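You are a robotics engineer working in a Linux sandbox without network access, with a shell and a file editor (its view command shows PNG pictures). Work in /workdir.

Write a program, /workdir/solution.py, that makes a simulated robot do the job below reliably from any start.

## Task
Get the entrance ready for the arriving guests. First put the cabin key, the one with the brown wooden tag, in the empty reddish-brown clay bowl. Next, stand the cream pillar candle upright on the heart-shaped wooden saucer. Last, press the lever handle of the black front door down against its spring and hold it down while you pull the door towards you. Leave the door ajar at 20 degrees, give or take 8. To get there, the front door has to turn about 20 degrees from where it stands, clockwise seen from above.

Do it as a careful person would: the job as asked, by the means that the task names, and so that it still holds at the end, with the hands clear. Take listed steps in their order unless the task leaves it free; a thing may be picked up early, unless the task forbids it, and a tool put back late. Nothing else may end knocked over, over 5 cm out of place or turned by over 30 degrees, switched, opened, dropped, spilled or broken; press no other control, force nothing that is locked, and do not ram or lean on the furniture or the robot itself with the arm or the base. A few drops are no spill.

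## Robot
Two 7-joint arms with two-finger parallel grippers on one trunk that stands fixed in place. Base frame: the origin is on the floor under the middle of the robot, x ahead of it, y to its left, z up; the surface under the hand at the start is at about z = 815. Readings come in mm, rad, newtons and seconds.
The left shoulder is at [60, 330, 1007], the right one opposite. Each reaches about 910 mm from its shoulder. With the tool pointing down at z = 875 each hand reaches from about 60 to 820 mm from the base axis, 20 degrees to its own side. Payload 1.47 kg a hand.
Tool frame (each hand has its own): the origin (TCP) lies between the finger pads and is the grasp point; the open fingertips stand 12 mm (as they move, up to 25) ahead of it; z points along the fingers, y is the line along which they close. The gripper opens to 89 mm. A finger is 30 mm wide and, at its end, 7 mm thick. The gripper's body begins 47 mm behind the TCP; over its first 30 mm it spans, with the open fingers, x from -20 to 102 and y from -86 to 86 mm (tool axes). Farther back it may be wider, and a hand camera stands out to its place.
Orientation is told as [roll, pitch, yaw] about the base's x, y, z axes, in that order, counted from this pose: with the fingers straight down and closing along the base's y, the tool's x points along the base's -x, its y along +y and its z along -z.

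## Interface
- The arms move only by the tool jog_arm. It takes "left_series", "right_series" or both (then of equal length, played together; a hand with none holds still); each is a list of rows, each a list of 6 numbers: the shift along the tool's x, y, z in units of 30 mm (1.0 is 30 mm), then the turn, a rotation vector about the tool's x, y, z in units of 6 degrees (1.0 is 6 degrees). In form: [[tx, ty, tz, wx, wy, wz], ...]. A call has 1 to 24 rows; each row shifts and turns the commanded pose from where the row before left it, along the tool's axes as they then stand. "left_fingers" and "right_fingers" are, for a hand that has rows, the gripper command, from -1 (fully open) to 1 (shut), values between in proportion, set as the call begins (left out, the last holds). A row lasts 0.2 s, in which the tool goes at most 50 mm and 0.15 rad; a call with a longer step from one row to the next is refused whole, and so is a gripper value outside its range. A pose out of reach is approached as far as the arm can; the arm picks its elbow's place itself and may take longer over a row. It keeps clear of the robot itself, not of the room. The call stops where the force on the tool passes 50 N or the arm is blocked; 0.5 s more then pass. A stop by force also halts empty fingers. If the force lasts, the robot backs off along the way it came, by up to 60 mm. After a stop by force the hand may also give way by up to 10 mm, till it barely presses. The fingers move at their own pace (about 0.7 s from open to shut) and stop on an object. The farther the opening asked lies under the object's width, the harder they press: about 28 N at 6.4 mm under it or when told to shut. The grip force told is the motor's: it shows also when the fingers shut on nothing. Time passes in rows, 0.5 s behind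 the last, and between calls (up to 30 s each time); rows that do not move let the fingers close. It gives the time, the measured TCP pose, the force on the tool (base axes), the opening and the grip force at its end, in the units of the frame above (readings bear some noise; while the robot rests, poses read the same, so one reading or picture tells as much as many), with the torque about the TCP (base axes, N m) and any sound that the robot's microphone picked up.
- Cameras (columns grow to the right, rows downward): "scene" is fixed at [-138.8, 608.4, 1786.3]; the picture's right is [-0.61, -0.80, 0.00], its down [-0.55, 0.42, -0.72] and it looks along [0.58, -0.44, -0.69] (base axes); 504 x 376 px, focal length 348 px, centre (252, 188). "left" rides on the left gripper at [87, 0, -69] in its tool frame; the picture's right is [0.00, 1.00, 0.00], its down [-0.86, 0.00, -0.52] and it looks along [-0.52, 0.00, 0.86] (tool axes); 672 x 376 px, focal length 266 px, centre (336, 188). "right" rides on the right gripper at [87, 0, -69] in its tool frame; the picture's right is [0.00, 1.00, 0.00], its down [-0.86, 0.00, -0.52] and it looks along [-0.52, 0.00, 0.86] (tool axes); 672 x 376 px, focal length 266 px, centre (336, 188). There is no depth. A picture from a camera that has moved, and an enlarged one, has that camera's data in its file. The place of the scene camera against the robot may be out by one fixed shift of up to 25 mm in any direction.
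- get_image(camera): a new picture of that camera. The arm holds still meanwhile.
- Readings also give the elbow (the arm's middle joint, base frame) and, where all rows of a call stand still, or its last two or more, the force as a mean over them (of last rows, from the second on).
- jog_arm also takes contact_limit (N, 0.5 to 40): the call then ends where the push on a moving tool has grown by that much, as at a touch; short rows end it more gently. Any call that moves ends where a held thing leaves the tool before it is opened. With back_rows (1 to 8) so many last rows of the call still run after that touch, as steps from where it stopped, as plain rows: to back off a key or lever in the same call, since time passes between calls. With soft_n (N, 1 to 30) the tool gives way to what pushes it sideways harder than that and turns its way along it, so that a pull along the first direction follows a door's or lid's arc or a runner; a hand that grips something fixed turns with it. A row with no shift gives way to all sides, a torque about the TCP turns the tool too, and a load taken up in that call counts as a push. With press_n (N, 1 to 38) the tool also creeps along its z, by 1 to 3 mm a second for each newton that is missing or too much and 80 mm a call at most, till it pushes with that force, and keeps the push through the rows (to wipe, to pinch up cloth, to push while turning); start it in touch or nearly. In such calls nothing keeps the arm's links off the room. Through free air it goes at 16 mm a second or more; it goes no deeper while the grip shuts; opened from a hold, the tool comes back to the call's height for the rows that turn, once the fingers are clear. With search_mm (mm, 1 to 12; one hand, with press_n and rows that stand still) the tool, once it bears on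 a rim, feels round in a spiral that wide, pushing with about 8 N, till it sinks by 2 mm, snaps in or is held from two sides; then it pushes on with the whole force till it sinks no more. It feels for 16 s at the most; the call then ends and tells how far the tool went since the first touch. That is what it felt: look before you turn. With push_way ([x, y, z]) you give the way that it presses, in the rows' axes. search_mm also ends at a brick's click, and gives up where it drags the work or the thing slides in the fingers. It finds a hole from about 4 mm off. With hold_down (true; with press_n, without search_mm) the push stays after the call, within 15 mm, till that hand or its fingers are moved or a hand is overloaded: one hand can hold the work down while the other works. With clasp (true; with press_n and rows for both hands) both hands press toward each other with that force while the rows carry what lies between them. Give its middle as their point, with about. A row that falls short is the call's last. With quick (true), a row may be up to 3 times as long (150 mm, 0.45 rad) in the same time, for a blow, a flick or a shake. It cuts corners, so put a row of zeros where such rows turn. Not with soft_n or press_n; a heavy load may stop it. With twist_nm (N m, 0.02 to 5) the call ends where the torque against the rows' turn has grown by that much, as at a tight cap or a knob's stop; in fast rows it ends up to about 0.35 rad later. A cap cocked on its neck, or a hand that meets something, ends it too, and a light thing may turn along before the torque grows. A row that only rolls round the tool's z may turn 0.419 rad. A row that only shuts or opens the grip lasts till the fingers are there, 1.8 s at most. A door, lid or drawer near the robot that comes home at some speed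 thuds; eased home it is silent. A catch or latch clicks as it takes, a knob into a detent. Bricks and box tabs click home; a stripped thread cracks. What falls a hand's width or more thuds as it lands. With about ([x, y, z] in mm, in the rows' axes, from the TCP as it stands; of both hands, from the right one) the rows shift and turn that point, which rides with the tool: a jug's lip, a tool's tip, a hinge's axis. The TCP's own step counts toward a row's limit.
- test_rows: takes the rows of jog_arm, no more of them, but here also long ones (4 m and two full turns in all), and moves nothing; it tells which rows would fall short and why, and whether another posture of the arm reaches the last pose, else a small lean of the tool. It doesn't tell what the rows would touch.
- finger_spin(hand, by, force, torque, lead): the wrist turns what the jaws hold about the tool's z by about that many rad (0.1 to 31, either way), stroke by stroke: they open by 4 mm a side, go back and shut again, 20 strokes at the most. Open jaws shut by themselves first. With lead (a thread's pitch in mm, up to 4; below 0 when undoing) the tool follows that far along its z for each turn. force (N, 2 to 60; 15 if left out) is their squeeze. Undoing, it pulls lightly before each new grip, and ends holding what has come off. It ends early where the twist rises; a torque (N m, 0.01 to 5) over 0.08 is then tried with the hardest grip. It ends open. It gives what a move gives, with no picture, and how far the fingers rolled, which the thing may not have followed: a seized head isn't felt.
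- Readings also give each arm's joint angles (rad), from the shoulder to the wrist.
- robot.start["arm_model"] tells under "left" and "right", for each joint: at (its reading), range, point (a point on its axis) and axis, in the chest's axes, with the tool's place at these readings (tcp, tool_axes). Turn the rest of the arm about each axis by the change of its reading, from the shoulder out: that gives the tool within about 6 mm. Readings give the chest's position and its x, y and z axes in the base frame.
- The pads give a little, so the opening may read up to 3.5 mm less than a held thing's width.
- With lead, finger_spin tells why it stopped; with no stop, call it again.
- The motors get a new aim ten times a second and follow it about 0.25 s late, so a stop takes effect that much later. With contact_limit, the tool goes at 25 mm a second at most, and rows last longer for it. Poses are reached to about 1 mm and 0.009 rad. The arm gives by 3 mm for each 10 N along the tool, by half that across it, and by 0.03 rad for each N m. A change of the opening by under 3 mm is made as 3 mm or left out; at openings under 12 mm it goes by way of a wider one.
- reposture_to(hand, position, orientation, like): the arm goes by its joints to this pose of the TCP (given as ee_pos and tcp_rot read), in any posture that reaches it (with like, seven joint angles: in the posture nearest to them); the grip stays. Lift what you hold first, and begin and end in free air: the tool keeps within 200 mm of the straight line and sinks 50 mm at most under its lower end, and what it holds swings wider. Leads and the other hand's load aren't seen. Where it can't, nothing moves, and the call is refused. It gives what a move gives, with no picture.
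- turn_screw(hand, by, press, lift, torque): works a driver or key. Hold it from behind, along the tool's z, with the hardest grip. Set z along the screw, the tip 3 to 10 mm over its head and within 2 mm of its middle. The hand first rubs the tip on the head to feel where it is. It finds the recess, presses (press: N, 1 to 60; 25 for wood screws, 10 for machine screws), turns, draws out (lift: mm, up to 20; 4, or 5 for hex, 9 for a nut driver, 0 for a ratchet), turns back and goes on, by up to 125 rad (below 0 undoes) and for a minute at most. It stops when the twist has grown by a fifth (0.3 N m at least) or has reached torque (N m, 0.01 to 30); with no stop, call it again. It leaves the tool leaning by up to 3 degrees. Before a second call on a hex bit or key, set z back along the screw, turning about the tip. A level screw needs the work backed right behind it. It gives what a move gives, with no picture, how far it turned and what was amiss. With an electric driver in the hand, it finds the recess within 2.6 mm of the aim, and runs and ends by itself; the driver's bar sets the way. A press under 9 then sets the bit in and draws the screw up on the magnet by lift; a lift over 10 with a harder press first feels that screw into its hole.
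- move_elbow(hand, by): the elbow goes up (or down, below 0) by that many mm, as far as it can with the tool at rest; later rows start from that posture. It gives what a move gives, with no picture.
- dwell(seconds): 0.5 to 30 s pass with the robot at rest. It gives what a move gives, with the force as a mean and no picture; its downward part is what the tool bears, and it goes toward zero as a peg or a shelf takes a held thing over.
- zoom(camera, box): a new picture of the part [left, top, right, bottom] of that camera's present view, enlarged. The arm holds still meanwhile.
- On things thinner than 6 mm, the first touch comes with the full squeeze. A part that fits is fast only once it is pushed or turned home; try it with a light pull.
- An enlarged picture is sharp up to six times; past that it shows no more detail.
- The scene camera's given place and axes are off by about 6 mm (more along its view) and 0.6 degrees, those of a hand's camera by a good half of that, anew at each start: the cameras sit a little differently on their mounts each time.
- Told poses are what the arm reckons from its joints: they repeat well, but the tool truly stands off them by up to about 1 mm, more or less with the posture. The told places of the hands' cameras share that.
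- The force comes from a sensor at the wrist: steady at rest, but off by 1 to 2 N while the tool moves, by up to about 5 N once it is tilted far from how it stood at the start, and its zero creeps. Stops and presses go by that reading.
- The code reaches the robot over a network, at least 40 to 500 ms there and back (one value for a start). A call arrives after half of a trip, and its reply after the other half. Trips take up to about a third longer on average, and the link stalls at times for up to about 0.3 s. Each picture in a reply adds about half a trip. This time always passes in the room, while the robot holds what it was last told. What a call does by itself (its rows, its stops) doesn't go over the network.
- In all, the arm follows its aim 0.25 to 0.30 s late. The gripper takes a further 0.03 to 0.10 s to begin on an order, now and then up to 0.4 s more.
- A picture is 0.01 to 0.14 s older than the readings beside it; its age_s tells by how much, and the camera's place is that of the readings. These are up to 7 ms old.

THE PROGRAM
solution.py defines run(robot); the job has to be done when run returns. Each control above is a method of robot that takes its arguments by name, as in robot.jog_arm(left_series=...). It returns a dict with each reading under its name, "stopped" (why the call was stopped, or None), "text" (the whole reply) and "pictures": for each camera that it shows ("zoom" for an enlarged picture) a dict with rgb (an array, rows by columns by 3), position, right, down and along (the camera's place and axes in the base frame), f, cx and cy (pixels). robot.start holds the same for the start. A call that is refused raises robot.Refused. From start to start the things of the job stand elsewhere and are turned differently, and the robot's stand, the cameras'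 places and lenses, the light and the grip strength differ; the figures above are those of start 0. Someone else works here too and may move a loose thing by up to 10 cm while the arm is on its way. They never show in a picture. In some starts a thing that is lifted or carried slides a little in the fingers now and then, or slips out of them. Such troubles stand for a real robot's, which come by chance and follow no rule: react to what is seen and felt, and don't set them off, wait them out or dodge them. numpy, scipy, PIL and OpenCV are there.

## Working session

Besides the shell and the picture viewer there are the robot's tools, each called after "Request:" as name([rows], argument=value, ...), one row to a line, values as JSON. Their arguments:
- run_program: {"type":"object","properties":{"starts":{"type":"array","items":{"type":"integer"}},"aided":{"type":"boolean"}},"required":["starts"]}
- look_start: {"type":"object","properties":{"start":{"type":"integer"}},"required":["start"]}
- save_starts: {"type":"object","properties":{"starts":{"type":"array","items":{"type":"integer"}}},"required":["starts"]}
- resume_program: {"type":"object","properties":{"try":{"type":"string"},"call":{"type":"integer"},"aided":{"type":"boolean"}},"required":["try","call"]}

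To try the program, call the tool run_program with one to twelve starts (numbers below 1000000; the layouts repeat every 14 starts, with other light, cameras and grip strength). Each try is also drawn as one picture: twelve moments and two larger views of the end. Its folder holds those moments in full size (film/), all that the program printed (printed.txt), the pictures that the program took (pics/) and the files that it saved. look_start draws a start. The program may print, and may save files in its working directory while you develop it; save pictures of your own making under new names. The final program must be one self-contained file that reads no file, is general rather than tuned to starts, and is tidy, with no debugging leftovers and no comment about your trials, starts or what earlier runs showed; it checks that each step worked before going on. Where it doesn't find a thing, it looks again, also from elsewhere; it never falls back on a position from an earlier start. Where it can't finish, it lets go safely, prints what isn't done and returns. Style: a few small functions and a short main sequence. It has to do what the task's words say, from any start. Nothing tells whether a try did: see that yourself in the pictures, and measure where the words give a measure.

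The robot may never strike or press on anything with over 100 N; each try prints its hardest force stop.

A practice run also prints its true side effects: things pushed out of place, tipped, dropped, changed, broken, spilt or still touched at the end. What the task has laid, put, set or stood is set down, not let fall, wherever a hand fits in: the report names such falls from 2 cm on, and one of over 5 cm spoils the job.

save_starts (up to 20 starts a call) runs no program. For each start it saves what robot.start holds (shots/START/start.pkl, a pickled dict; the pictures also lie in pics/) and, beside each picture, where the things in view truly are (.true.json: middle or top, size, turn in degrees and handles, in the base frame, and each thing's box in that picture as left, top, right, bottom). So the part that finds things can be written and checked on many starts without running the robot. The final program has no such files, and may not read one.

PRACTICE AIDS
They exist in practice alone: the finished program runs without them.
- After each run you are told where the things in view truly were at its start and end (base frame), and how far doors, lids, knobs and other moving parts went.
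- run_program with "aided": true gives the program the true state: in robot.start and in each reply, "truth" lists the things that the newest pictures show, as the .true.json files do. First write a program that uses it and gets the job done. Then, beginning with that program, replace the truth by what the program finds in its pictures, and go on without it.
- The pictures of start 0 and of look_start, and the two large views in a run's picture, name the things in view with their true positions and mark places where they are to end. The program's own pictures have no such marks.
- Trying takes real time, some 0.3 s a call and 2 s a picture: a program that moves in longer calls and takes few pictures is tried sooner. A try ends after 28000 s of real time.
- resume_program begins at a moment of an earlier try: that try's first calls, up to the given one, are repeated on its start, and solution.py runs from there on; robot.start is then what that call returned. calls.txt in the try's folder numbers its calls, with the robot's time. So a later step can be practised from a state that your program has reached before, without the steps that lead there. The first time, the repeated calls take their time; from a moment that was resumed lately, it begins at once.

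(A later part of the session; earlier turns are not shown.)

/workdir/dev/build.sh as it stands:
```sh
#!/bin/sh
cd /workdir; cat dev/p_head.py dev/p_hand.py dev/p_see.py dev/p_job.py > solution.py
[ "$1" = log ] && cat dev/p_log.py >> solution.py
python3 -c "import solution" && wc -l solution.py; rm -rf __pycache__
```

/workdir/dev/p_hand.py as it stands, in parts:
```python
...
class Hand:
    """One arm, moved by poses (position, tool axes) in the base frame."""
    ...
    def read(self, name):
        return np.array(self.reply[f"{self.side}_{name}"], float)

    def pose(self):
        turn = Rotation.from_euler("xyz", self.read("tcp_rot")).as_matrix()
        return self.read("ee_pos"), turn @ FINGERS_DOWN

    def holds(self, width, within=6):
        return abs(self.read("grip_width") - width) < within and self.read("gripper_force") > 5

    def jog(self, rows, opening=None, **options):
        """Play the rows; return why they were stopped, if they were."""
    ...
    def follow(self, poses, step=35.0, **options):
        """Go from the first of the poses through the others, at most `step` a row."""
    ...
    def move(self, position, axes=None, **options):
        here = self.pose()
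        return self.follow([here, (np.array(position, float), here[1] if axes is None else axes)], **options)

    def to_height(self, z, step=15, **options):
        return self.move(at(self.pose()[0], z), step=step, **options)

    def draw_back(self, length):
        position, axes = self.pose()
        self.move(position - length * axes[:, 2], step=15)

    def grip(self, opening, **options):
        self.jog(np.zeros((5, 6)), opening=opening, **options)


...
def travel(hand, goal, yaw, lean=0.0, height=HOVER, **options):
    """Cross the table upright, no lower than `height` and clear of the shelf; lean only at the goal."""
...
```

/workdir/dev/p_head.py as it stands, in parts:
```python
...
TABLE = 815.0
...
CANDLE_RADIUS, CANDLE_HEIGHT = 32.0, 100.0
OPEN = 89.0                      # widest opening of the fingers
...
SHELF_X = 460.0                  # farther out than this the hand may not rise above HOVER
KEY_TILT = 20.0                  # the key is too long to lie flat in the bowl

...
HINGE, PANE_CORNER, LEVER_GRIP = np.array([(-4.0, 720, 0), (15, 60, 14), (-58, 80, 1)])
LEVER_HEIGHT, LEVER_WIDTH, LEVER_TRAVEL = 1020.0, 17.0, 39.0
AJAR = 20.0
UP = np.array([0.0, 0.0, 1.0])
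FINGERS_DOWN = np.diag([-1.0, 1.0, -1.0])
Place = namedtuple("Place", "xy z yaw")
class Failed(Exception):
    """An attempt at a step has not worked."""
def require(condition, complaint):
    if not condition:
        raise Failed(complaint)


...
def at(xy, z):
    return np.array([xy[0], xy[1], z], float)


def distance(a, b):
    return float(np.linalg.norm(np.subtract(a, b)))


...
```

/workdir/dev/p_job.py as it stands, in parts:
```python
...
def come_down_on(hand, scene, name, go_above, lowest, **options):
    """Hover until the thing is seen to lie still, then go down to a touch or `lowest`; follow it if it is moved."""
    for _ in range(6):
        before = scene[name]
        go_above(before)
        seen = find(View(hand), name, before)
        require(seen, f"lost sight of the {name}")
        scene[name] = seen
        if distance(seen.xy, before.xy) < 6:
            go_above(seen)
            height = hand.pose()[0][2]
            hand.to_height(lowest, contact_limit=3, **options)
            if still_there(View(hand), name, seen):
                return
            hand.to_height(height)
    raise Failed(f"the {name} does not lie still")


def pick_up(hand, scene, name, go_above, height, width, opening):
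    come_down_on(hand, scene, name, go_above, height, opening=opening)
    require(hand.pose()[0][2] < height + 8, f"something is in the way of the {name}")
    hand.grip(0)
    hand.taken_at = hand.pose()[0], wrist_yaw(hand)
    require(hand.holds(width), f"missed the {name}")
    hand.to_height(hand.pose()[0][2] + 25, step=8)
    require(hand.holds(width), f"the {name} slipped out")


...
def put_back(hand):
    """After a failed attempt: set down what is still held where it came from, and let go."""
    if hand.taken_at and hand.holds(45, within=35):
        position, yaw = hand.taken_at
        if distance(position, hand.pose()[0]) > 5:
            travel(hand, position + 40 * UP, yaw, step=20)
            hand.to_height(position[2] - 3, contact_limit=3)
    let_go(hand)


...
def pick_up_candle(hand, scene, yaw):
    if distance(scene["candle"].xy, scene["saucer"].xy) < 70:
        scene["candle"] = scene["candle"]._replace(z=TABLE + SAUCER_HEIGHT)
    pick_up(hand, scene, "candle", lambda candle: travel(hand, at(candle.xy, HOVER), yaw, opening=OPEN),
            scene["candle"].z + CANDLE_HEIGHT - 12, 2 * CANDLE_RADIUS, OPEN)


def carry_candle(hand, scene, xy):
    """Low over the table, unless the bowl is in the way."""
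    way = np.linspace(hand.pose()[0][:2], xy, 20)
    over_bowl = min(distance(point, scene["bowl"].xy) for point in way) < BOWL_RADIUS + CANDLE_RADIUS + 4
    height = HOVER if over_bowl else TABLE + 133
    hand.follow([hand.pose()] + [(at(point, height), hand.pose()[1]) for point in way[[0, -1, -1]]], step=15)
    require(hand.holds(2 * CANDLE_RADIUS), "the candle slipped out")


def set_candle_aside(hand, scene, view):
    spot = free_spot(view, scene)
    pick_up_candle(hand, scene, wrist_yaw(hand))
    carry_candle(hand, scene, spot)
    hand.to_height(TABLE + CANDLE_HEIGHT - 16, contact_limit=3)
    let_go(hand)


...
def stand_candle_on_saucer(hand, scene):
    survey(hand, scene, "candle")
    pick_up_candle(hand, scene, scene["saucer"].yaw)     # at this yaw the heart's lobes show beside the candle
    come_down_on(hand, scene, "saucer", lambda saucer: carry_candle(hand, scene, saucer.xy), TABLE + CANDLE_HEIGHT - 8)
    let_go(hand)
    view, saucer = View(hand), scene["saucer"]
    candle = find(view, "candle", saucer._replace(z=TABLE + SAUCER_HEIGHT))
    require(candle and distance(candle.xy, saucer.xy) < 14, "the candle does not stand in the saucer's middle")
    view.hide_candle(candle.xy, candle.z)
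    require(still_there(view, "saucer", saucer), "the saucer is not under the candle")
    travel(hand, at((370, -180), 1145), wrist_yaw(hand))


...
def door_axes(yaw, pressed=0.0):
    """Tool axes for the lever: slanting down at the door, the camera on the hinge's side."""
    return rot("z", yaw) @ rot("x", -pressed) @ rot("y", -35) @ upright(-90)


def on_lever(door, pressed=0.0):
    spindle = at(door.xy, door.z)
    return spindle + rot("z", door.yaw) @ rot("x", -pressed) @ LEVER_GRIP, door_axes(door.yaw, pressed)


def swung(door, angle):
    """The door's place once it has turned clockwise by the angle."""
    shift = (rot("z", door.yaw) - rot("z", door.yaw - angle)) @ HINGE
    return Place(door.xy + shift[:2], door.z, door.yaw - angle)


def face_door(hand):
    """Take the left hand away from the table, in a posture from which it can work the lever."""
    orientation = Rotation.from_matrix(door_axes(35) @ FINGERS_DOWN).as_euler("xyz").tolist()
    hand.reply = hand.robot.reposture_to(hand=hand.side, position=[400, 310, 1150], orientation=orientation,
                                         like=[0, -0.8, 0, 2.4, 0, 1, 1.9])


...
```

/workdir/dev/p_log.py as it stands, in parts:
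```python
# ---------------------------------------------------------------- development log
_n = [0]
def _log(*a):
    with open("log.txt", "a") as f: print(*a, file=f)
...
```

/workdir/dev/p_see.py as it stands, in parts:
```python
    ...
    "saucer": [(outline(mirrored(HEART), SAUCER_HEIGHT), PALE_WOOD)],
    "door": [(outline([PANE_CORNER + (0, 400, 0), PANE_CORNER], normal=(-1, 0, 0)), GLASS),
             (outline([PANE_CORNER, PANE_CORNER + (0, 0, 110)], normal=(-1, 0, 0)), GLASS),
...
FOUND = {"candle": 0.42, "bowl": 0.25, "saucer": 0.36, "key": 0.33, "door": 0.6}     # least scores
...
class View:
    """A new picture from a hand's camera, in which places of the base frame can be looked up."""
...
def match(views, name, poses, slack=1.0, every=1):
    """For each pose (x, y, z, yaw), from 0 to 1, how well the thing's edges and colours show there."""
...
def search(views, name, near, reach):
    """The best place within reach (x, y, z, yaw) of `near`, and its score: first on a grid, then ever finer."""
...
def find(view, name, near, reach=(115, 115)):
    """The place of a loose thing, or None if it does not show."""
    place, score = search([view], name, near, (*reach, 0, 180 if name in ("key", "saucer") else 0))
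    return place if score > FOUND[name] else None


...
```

View /workdir/runs/008_start0/film.png

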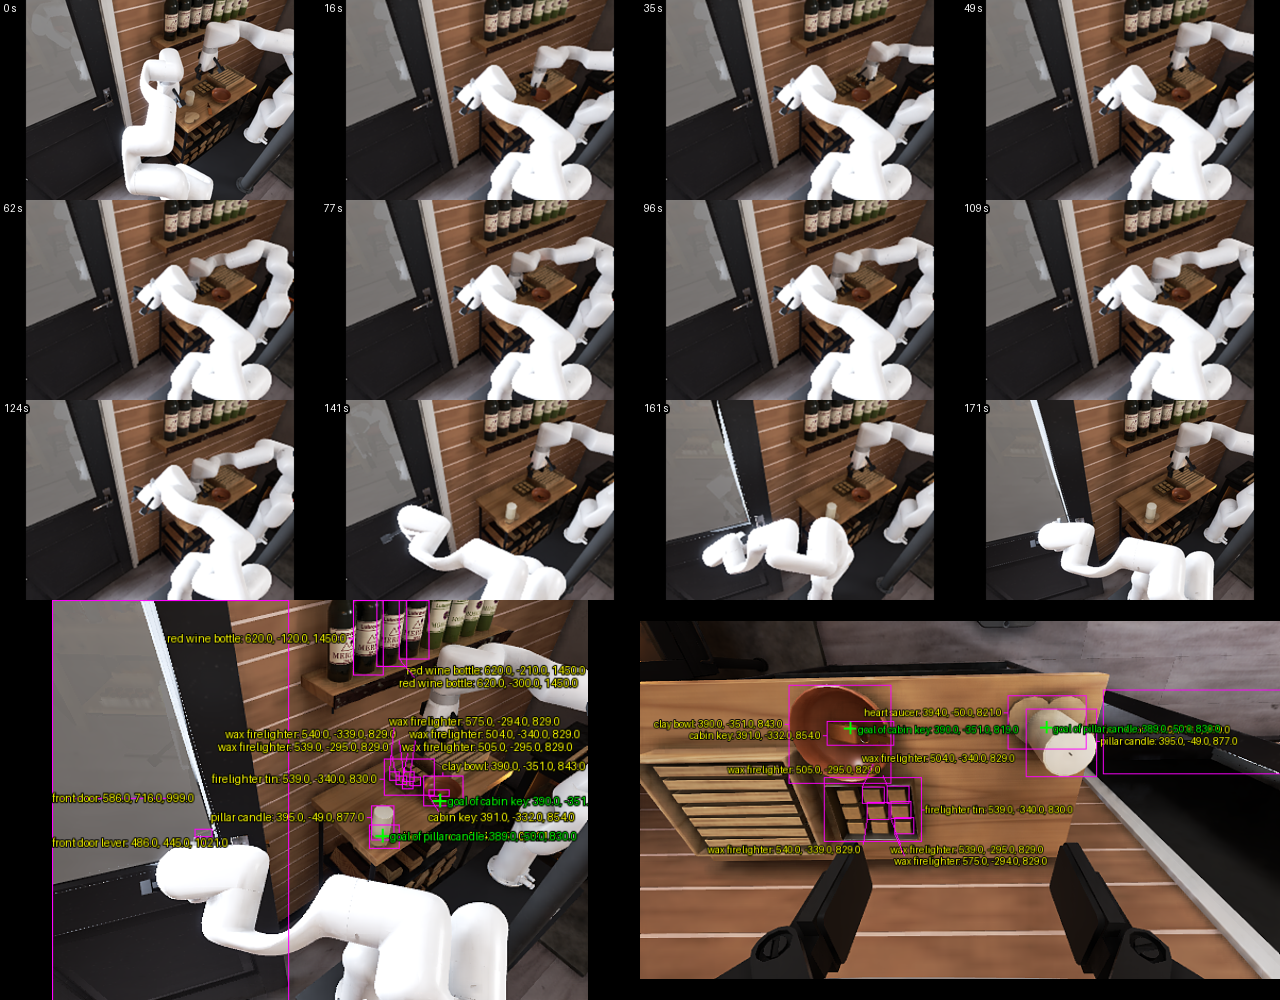

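```bash
cd /workdir; sed -n 20,34p runs/008_start0/calls.txt | cut -c1-160; ls runs/008_start2/pics | tail -12; python3 - <<'E'
import cv2,glob,numpy as np
f=sorted(glob.glob('runs/008_start2/pics/*left.png'))[-3:]+sorted(glob.glob('runs/008_start0/pics/*left.png'))[-3:]
ims=[cv2.imread(x) for x in f]; cv2.imwrite('/tmp/m.png',np.vstack([np.hstack(ims[:3]),np.hstack(ims[3:])]))
E
```

```text
20 44.9 s get_image
21 49.3 s jog_arm
22 49.4 s get_image
23 55.2 s jog_arm
24 55.3 s get_image
25 56.5 s jog_arm
26 59.6 s jog_arm
27 59.7 s get_image
28 61.8 s jog_arm
29 63.2 s jog_arm
30 65.4 s jog_arm
31 67.4 s jog_arm
32 68.4 s jog_arm
33 71.2 s jog_arm
34 71.3 s get_image
060_right.json
060_right.png
064_right.json
064_right.png
067_right.json
067_right.png
071_left.json
071_left.png
073_left.json
073_left.png
087_left.json
087_left.png
```

View /tmp/m.png

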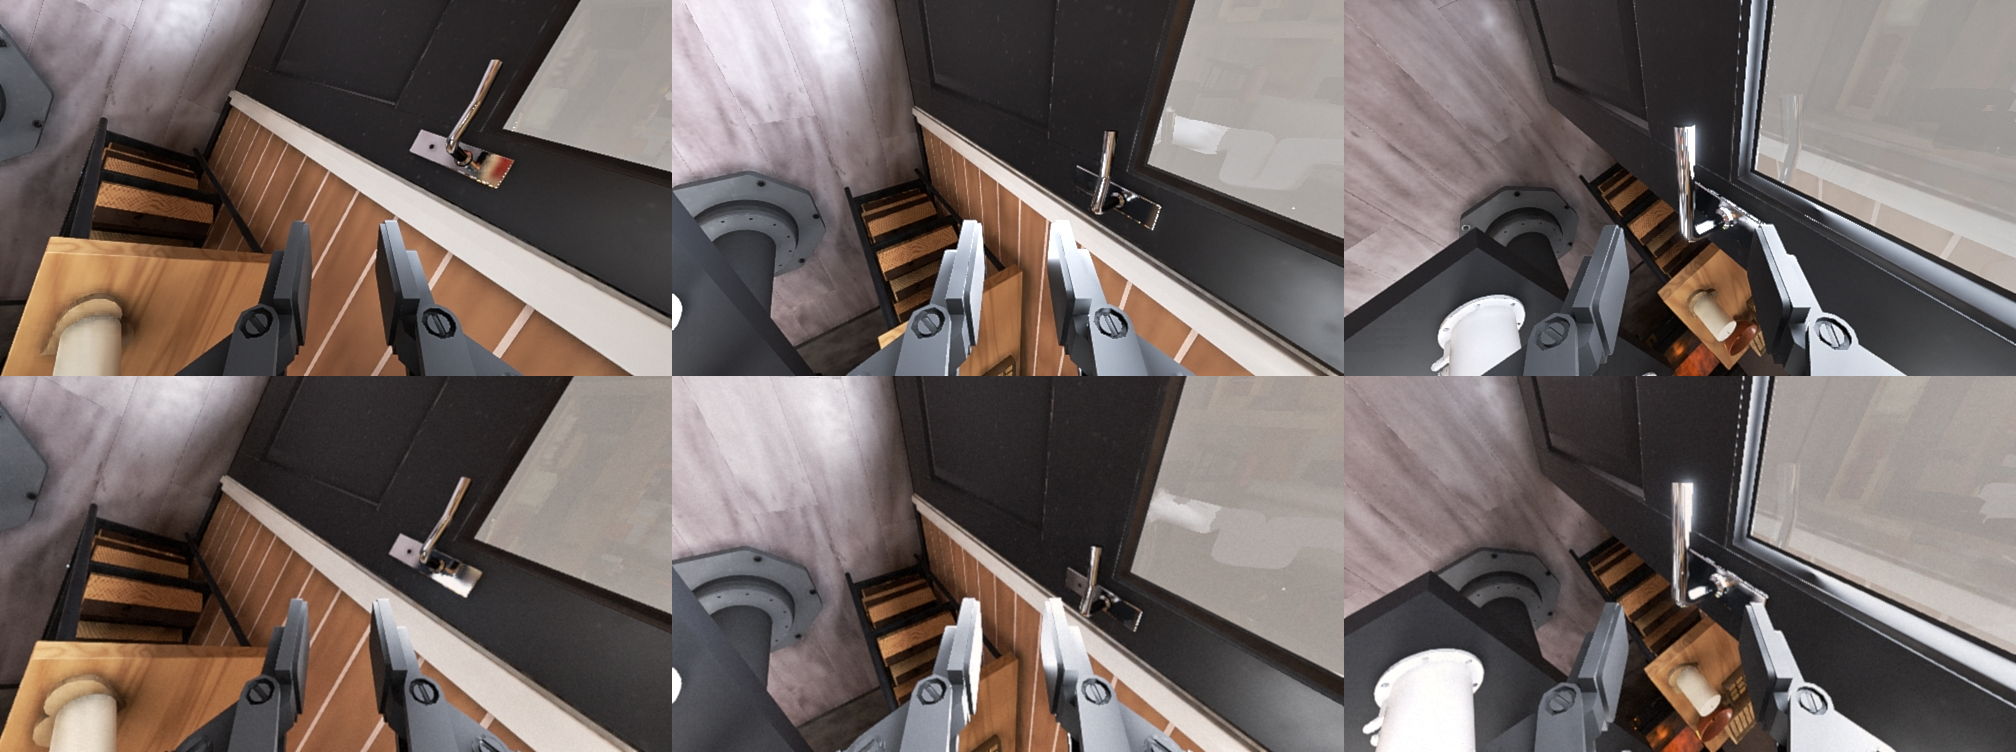

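```bash
cd /workdir; cat dev/p_head.py dev/p_hand.py > solution.py; cat >> solution.py <<'E'
def run(robot):
    h = Hand(robot, "right")
    def show(tag):
        t = [t for t in (h.reply.get("truth") or []) if t["name"] == "pillar candle"]
        p = h.pose()[0]
        print(f"{h.reply['t']:.1f}", tag, p.round(), float(h.read("grip_width")), h.read("wrist_force")[2], (np.array(t[0]["centre"]) - p).round() if t else None, t[0]["tilt"] if t else None, "STOP" if h.reply["stopped"] else "")
    h.reply = robot.get_image(camera="right"); show("start")
    h.to_height(928, step=8); show("lift")
    for _ in range(5): h.jog(np.zeros((2, 6))); show("hold")
    h.to_height(948, step=8); show("lift")
    for _ in range(5): h.jog(np.zeros((2, 6))); show("hold")
    for k in range(6):
        h.move(h.pose()[0] + [-8, 6, 0], step=15); show("move")
E
```

```text
(no output)
```

Request:
resume_program(try="008_start0", call=28, aided=true)

```text
start 0: the program crashed; ended at 62 s after 1 calls; force stops 0; side effects: table candle is still touched; picture: runs/009_start0/film.png
truly, at the start (base frame, mm): cabin key middle [367.0, -211.0, 822.0], turned -39.0 degrees; clay bowl top [389.0, -350.0, 819.0], turned 90.0 degrees; pillar candle middle [498.0, -136.0, 865.0], turned 104.0 degrees; heart saucer middle [394.0, -50.0, 821.0], turned 90.0 degrees; front door middle [722.0, 700.0, 999.0], turned to 0.0 degrees (shut 0.0, open 100.0); red wine bottle middle [620.0, -120.0, 1450.0], turned -94.0 degrees; red wine bottle middle [620.0, -30.0, 1450.0], turned -94.0 degrees; red wine bottle middle [620.0, -210.0, 1450.0], turned -102.0 degrees; red wine bottle middle [620.0, -300.0, 1450.0], turned -96.0 degrees; wax firelighter middle [505.0, -295.0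, 829.0], turned -89.0 degrees; clay bowl middle [389.0, -350.0, 843.0], turned 90.0 degrees; wax firelighter middle [539.0, -295.0, 829.0], turned -91.0 degrees; wax firelighter middle [504.0, -340.0, 829.0], turned -91.0 degrees; wax firelighter middle [575.0, -294.0, 829.0], turned -92.0 degrees; wax firelighter middle [540.0, -339.0, 829.0], turned -89.0 degrees; firelighter tin middle [539.0, -340.0, 830.0], turned -90.0 degrees
truly, at the end (base frame, mm): cabin key middle [391.0, -332.0, 854.0], turned 90.0 degrees; clay bowl top [390.0, -351.0, 819.0], turned 90.0 degrees; pillar candle middle [498.0, -136.0, 865.0], turned 104.0 degrees; heart saucer middle [394.0, -50.0, 821.0], turned 90.0 degrees; front door middle [722.0, 700.0, 999.0], turned to 0.0 degrees (shut 0.0, open 100.0); wax firelighter middle [505.0, -295.0, 829.0], turned -89.0 degrees; wax firelighter middle [539.0, -295.0, 829.0], turned -91.0 degrees; wax firelighter middle [575.0, -294.0, 829.0], turned -92.0 degrees; wax firelighter middle [504.0, -340.0, 829.0], turned -91.0 degrees; wax firelighter middle [540.0, -339.0, 829.0], turned -89.0 degrees; firelighter tin middle [539.0, -340.0, 830.0], turned -90.0 degrees; wax firelighter middle [575.0, -338.0, 829.0], turned -94.0 degrees; clay bowl middle [390.0, -351.0, 843.0], turned 90.0 degrees; wax firelighter middle [505.0, -384.0, 829.0], turned -89.0 degrees; wax firelighter middle [540.0, -384.0, 829.0], turned -89.0 degrees; wax firelighter middle [575.0, -384.0, 829.0], turned -92.0 degrees
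truly, parts that move: front door turns from 0 (shut) to 100 (open) degrees: 0 at the start, 0 to 0 on the way, 0 at the end; front door lever turns from 0 (shut) to 40 (open) degrees: -0 at the start, -0 to -0 on the way, -0 at the end
Traceback (most recent call last):
  File "solution.py", line 161, in run
    h.reply = robot.get_image(camera="right"); show("start")
                                               ~~~~^^^^^^^^^
  File "solution.py", line 159, in show
    p = h.pose()[0]
        ~~~~~~^^
  File "solution.py", line 78, in pose
    turn = Rotation.from_euler("xyz", self.read("tcp_rot")).as_matrix()
                                      ~~~~~~~~~^^^^^^^^^^^
  File "solution.py", line 75, in read
    return np.array(self.reply[f"{self.side}_{name}"], float)
                    ~~~~~~~~~~^^^^^^^^^^^^^^^^^^^^^^^
KeyError: 'right_tcp_rot'
```

```bash
cd /workdir; sed -i 's/h.reply = robot.get_image(camera="right"); show("start")/robot.get_image(camera="right"); h.jog(np.zeros((1, 6))); show("start")/' solution.py
```

```text
(no output)
```

Request:
resume_program(try="008_start0", call=28, aided=true)

```text
start 0: the program ran to its end; ended at 81 s after 20 calls; force stops 0; side effects: table candle is still touched; picture: runs/010_start0/film.png
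truly, at the start (base frame, mm): cabin key middle [367.0, -211.0, 822.0], turned -39.0 degrees; clay bowl top [389.0, -350.0, 819.0], turned 90.0 degrees; pillar candle middle [498.0, -136.0, 865.0], turned 104.0 degrees; heart saucer middle [394.0, -50.0, 821.0], turned 90.0 degrees; front door middle [722.0, 700.0, 999.0], turned to 0.0 degrees (shut 0.0, open 100.0); red wine bottle middle [620.0, -120.0, 1450.0], turned -94.0 degrees; red wine bottle middle [620.0, -30.0, 1450.0], turned -94.0 degrees; red wine bottle middle [620.0, -210.0, 1450.0], turned -102.0 degrees; red wine bottle middle [620.0, -300.0, 1450.0], turned -96.0 degrees; wax firelighter middle [505.0, -295.0, 829.0], turned -89.0 degrees; clay bowl middle [389.0, -350.0, 843.0], turned 90.0 degrees; wax firelighter middle [539.0, -295.0, 829.0], turned -91.0 degrees; wax firelighter middle [504.0, -340.0, 829.0], turned -91.0 degrees; wax firelighter middle [575.0, -294.0, 829.0], turned -92.0 degrees; wax firelighter middle [540.0, -339.0, 829.0], turned -89.0 degrees; firelighter tin middle [539.0, -340.0, 830.0], turned -90.0 degrees
truly, at the end (base frame, mm): cabin key middle [391.0, -332.0, 854.0], turned 90.0 degrees; clay bowl top [390.0, -351.0, 819.0], turned 90.0 degrees; pillar candle middle [450.0, -99.0, 909.0], turned 104.0 degrees; heart saucer middle [394.0, -50.0, 821.0], turned 90.0 degrees; front door middle [722.0, 700.0, 999.0], turned to 0.0 degrees (shut 0.0, open 100.0); wax firelighter middle [505.0, -295.0, 829.0], turned -89.0 degrees; wax firelighter middle [539.0, -295.0, 829.0], turned -91.0 degrees; wax firelighter middle [575.0, -294.0, 829.0], turned -92.0 degrees; wax firelighter middle [504.0, -340.0, 829.0], turned -91.0 degrees; clay bowl middle [390.0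, -351.0, 843.0], turned 90.0 degrees; wax firelighter middle [540.0, -339.0, 829.0], turned -89.0 degrees; firelighter tin middle [539.0, -340.0, 830.0], turned -90.0 degrees; wax firelighter middle [575.0, -338.0, 829.0], turned -94.0 degrees; wax firelighter middle [505.0, -384.0, 829.0], turned -89.0 degrees; wax firelighter middle [540.0, -384.0, 829.0], turned -89.0 degrees; wax firelighter middle [575.0, -384.0, 829.0], turned -92.0 degrees
truly, parts that move: front door turns from 0 (shut) to 100 (open) degrees: 0 at the start, 0 to 0 on the way, 0 at the end
62.7 start [ 495. -136.  904.] 63.5 0.2 [  3.  -0. -39.] 0 
64.2 lift [ 495. -135.  927.] 63.5 -2.8 [  3.   0. -39.] 0 
65.2 hold [ 495. -135.  927.] 63.5 -2.8 [  3.   0. -38.] 0 
66.2 hold [ 495. -135.  927.] 63.5 -2.7 [  3.   0. -38.] 0 
67.2 hold [ 495. -135.  927.] 63.5 -2.8 [  3.   0. -38.] 0 
68.2 hold [ 495. -135.  927.] 63.5 -2.8 [  3.   0. -38.] 0 
69.3 hold [ 495. -135.  927.] 63.5 -2.8 [  3.   0. -38.] 0 
70.5 lift [ 495. -135.  948.] 63.5 -2.9 [  3.   0. -39.] 0 
71.5 hold [ 495. -135.  948.] 63.5 -3.0 [  3.   0. -38.] 0 
72.5 hold [ 495. -135.  948.] 63.5 -2.8 [  3.   0. -38.] 0 
73.5 hold [ 495. -135.  948.] 63.5 -2.8 [  3.   0. -38.] 0 
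74.6 hold [ 495. -135.  948.] 63.5 -2.9 [  3.   0. -38.] 0 
75.6 hold [ 495. -135.  948.] 63.5 -2.9 [  3.   0. -38.] 0 
76.4 move [ 487. -129.  948.] 63.5 -2.7 [  3.   0. -39.] 0 
77.2 move [ 479. -123.  948.] 63.5 -2.5 [  4.   0. -38.] 0 
78.2 move [ 471. -117.  948.] 63.5 -2.5 [  3.   0. -39.] 0 
79.0 move [ 463. -112.  948.] 63.5 -2.7 [  3.  -0. -38.] 0 
79.9 move [ 454. -105.  948.] 63.5 -2.7 [  4.   0. -39.] 0 
80.7 move [447. -99. 948.] 63.5 -3.0 [  3.   0. -39.] 0
```

```bash
cd /workdir; cat dev/p_head.py dev/p_hand.py > solution.py; cat >> solution.py <<'E'
def run(robot):
    h = Hand(robot, "right")
    def candle():
        t = [t for t in (h.reply.get("truth") or []) if t["name"] == "pillar candle"]
        return t[0] if t else None
    def show(tag):
        t = candle(); p = h.pose()[0]
        print(f"{h.reply['t']:.0f}", tag, p.round().astype(int), float(h.read("grip_width")), (np.array(t["centre"]) - p).round().astype(int) if t else None, t["tilt"] if t else None, "STOP" if h.reply["stopped"] else "")
    robot.get_image(camera="right"); h.jog(np.zeros((1, 6)))
    ends = [(430, -150), (500, -136)]
    for k in range(9):
        h.to_height(928, step=8)
        way = np.array([h.pose()[0][:2], ends[k % 2]])
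        h.follow([h.pose()] + [(at(point, 948), h.pose()[1]) for point in way[[0, -1, -1]]], step=15); show("carry")
        if h.holds(64): h.to_height(900, contact_limit=3)
        h.grip(OPEN); h.to_height(965); robot.get_image(camera="right"); h.jog(np.zeros((1, 6)))
        h.move(at(candle()["centre"], 965)); h.to_height(903, contact_limit=3); h.grip(0); show("grip")
E
```

```text
(no output)
```

Request:
resume_program(try="008_start0", call=28, aided=true)

```text
start 0: the program ran to its end; ended at 209 s after 91 calls; force stops 0; side effects: table candle is still touched; picture: runs/011_start0/film.png
truly, at the start (base frame, mm): cabin key middle [367.0, -211.0, 822.0], turned -39.0 degrees; clay bowl top [389.0, -350.0, 819.0], turned 90.0 degrees; pillar candle middle [498.0, -136.0, 865.0], turned 104.0 degrees; heart saucer middle [394.0, -50.0, 821.0], turned 90.0 degrees; front door middle [722.0, 700.0, 999.0], turned to 0.0 degrees (shut 0.0, open 100.0); red wine bottle middle [620.0, -120.0, 1450.0], turned -94.0 degrees; red wine bottle middle [620.0, -30.0, 1450.0], turned -94.0 degrees; red wine bottle middle [620.0, -210.0, 1450.0], turned -102.0 degrees; red wine bottle middle [620.0, -300.0, 1450.0], turned -96.0 degrees; wax firelighter middle [505.0, -295.0, 829.0], turned -89.0 degrees; clay bowl middle [389.0, -350.0, 843.0], turned 90.0 degrees; wax firelighter middle [539.0, -295.0, 829.0], turned -91.0 degrees; wax firelighter middle [504.0, -340.0, 829.0], turned -91.0 degrees; wax firelighter middle [575.0, -294.0, 829.0], turned -92.0 degrees; wax firelighter middle [540.0, -339.0, 829.0], turned -89.0 degrees; firelighter tin middle [539.0, -340.0, 830.0], turned -90.0 degrees
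truly, at the end (base frame, mm): cabin key middle [391.0, -332.0, 854.0], turned 90.0 degrees; clay bowl top [390.0, -351.0, 819.0], turned 90.0 degrees; pillar candle middle [430.0, -150.0, 865.0], turned 103.0 degrees; heart saucer middle [394.0, -50.0, 821.0], turned 90.0 degrees; front door middle [722.0, 700.0, 999.0], turned to 0.0 degrees (shut 0.0, open 100.0); wax firelighter middle [505.0, -295.0, 829.0], turned -89.0 degrees; wax firelighter middle [539.0, -295.0, 829.0], turned -91.0 degrees; clay bowl middle [390.0, -351.0, 843.0], turned 90.0 degrees; wax firelighter middle [504.0, -340.0, 829.0], turned -91.0 degrees; wax firelighter middle [575.0, -294.0, 829.0], turned -92.0 degrees; wax firelighter middle [540.0, -339.0, 829.0], turned -89.0 degrees; firelighter tin middle [539.0, -340.0, 830.0], turned -90.0 degrees; wax firelighter middle [575.0, -338.0, 829.0], turned -94.0 degrees; wax firelighter middle [505.0, -384.0, 829.0], turned -89.0 degrees; wax firelighter middle [540.0, -384.0, 829.0], turned -89.0 degrees; wax firelighter middle [575.0, -384.0, 829.0], turned -92.0 degrees
truly, parts that move: front door turns from 0 (shut) to 100 (open) degrees: 0 at the start, 0 to 0 on the way, 0 at the end; front door lever turns from 0 (shut) to 40 (open) degrees: -0 at the start, -0 to -0 on the way, -0 at the end
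66 carry [ 431 -150  947] 63.5 [  3   1 -39] 0 
79 grip [ 434 -150  903] 63.5 [ -1   0 -38] 0 
83 carry [ 501 -136  948] 63.5 [ -2   0 -38] 0 
96 grip [ 500 -136  904] 63.5 [  0   0 -39] 0 
100 carry [ 431 -150  947] 63.5 [ -1   0 -39] 0 
113 grip [ 430 -149  902] 63.5 [  0   0 -37] 0 
117 carry [ 500 -136  948] 63.5 [  1   0 -37] 0 
130 grip [ 501 -136  904] 63.5 [  0   0 -39] 0 
133 carry [ 475 -141  948] 0.0 [ 23   2 -83] 0 STOP
143 grip [ 498 -139  903] 63.5 [  0   0 -38] 0 
146 carry [ 500 -136  947] 63.5 [  0   0 -38] 0 
159 grip [ 500 -136  903] 63.5 [  0   0 -38] 0 
163 carry [ 430 -150  948] 63.5 [  0   0 -38] 0 
176 grip [ 430 -150  902] 63.5 [  0   0 -37] 0 
179 carry [ 500 -136  948] 63.5 [  1   0 -36] 0 
192 grip [ 501 -136  903] 63.5 [  0   0 -38] 0 
196 carry [ 430 -150  948] 63.5 [  0   0 -38] 0 
209 grip [ 430 -150  902] 63.5 [  0   0 -37] 0
```

```bash
cd /workdir; python3 - <<'E'
s=open('dev/p_job.py').read()
s=s.replace('''        before = scene[name]
        go_above(before)
        seen = find(View(hand), name, before)
        require(seen, f"lost sight of the {name}")
''','''        go_above(scene[name])
        before = scene.pop(name)
        seen = find(View(hand), name, before)
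        require(seen, f"lost sight of the {name}")
''')
s=s.replace("height + 8, f","height + 12, f").replace("hand.to_height(hand.pose()[0][2] + 25, step=8)","hand.to_height(height + LIFT, step=10)")
s=s.replace("travel(hand, position + 40 * UP, yaw, step=20)","travel(hand, position + LIFT * UP, yaw, step=20)")
s=s.replace('scene["saucer"].xy) < 70:','scene["saucer"].xy) < 45:')
s=s.replace("scene[\"candle\"].z + CANDLE_HEIGHT - 12,","scene[\"candle\"].z + CANDLE_GRIP,").replace("else TABLE + 133","else TABLE + CANDLE_GRIP + LIFT")
s=s.replace("TABLE + CANDLE_HEIGHT - 16","TABLE + CANDLE_GRIP - 4").replace("TABLE + CANDLE_HEIGHT - 8","TABLE + CANDLE_GRIP + 4")
a=s.index('def face_door'); 
s=s[:a]+'''def eased(first, last, count):
    return first + (last - first) * (1 - np.cos(np.linspace(0, np.pi, count))) / 2


def face_door(hand, scene):
    """Take the left hand away from the table, in a posture from which it can work the lever."""
    orientation = Rotation.from_matrix(door_axes(35) @ FINGERS_DOWN).as_euler("xyz").tolist()
    hand.reply = hand.robot.reposture_to(hand=hand.side, position=[400, 350, 1150], orientation=orientation,
                                         like=[0, -0.8, 0, 2.4, 0, 1, 1.9])
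    require(not hand.reply["stopped"], "the left arm was stopped on its way")


def find_door(hand):
    """The place of the shut door, from two pictures of its lever and the corner of its pane."""
    views = []
    for spot, yaw in (((400, 350, 1150), 35), ((410, 580, 1150), 0), ((440, 400, 1190), 20), ((440, 620, 1120), -10)):
        hand.move(spot, door_axes(yaw), opening=30)
        views.append(View(hand))
        if len(views) > 1:
            rough, _ = search(views[-2:], "door", Place((730, 380), LEVER_HEIGHT, 0), (100, 120, 6, 2))
            door, score = search(views[-2:], "door", rough, (20, 15, 18, 6))
            if score > FOUND["door"]:
                return door
    raise Failed("cannot see the door's lever")


def door_angle(hand, shut):
    """How far the door is seen to stand open, looked at from two distances if need be."""
    angles = np.arange(-2, 45, 0.5)
    for _ in range(2):
        view = View(hand)
        scores = match([view], "door", np.array([np.r_[swung(shut, angle)] for angle in angles]), 2.0)
        if search([view], "door", swung(shut, angles[scores.argmax()]), (15, 15, 6, 3))[1] > 0.4:
            return angles[scores.argmax()]
        hand.draw_back(40)
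    raise Failed("cannot see how far the door is open")


def grip_lever(hand, door):
    """Shut the fingers on the lever, giving way to it; return the door's place as felt."""
    position, axes = on_lever(door)
    hand.move(position - 90 * axes[:, 2], axes, opening=55)
    require(not hand.move(position, contact_limit=8), "something is in the way of the lever")
    hand.grip(0, soft_n=3)
    require(hand.holds(LEVER_WIDTH), "missed the lever")
    give = hand.pose()[0] - position
    return Place(door.xy + give[:2], door.z + give[2], door.yaw)


def felt_angles(hand, door):
    """How far the hand on the lever has pressed it, and how far it has swung the door."""
    position = hand.pose()[0]
    pressed = np.degrees(np.arcsin(np.clip((on_lever(door)[0][2] - position[2]) / LEVER_GRIP[1], 0, 1)))
    return pressed, min(np.arange(-45, 45, 0.2), key=lambda a: distance(on_lever(swung(door, a), pressed)[0], position))


def turn_door(hand, door, angle):
    """Press the lever down, swing the door by the angle, ease the lever up again and let go."""
    door = grip_lever(hand, door)
    stopped = hand.follow([hand.pose()] + [on_lever(door, pressed) for pressed in eased(0, LEVER_TRAVEL, 14)])
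    stopped = stopped or hand.move(*on_lever(door, LEVER_TRAVEL), step=3)     # makes up for the give of the arm
    if not stopped and hand.holds(LEVER_WIDTH) and felt_angles(hand, door)[0] > 0.75 * LEVER_TRAVEL:
        hand.follow([on_lever(swung(door, turned), LEVER_TRAVEL) for turned in eased(0, angle, 24)])
    require(hand.holds(LEVER_WIDTH), "the lever slipped out")
    pressed, turned = felt_angles(hand, door)
    door = swung(door, turned)
    hand.follow([hand.pose()] + [on_lever(door, up) for up in eased(pressed, 2, 14)])
    hand.move(*on_lever(door), step=1.5)
    leave_lever(hand)


def leave_lever(hand):
    if hand.pose()[0][2] < LEVER_HEIGHT + 70:
        hand.grip(55)
        hand.draw_back(130)


def set_door_ajar(hand, scene):
    angle = door_angle(hand, scene["door"]) if "door" in scene else 0.0
    if angle < 2:
        scene["door"], angle = find_door(hand), 0.0
    if abs(angle - AJAR) > 4:
        turn_door(hand, swung(scene["door"], angle), AJAR - angle)
        angle = door_angle(hand, scene["door"])
        require(abs(angle - AJAR) <= 4, f"the door stands open by {angle:.0f} degrees")


# ---------------------------------------------------------------- the job

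def succeeds(step, hand, scene, recover, attempts):
    for _ in range(attempts):
        try:
            step(hand, scene)
            return True
        except (Failed, hand.robot.Refused) as trouble:
            print("Attempt given up:", trouble)
            with contextlib.suppress(Failed, hand.robot.Refused):
                recover(hand)
    return False


def run(robot):
    right, left, scene = Hand(robot, "right"), Hand(robot, "left"), {}
    steps = [("left arm out of the way", face_door, left, leave_lever, 2),
             ("key in the bowl", put_key_in_bowl, right, put_back, 8),
             ("candle on the saucer", stand_candle_on_saucer, right, put_back, 10),
             ("door ajar", set_door_ajar, left, leave_lever, 3)]
    for done, (_, step, hand, recover, attempts) in enumerate(steps):
        if not succeeds(step, hand, scene, recover, attempts):
            print("Not done:", ", ".join(name for name, *_ in steps[done:]))
            return
    print("The key is in the bowl, the candle on the saucer and the door ajar.")
'''
open('dev/p_job.py','w').write(s)
s=open('dev/p_head.py').read()
s=s.replace("KEY_TILT = 20.0 ","LIFT = 45.0                      # clears the saucer even if the candle slides down in the fingers\nCANDLE_GRIP = 88.0               # above its foot; any lower and the palm meets the wick\nKEY_TILT = 20.0 ").replace("17.0, 39.0","17.0, 42.0")
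open('dev/p_head.py','w').write(s)
s=open('dev/p_see.py').read()
s=s.replace("PANE_CORNER + (0, 400, 0)","PANE_CORNER + (0, 220, 0)")
open('dev/p_see.py','w').write(s)
s=open('dev/p_log.py').read()
s=s.replace("_n = [0]","_n = [0]\nnp.set_printoptions(suppress=True)")
open('dev/p_log.py','w').write(s)
E
dev/build.sh log
```

```text
613 solution.py
```

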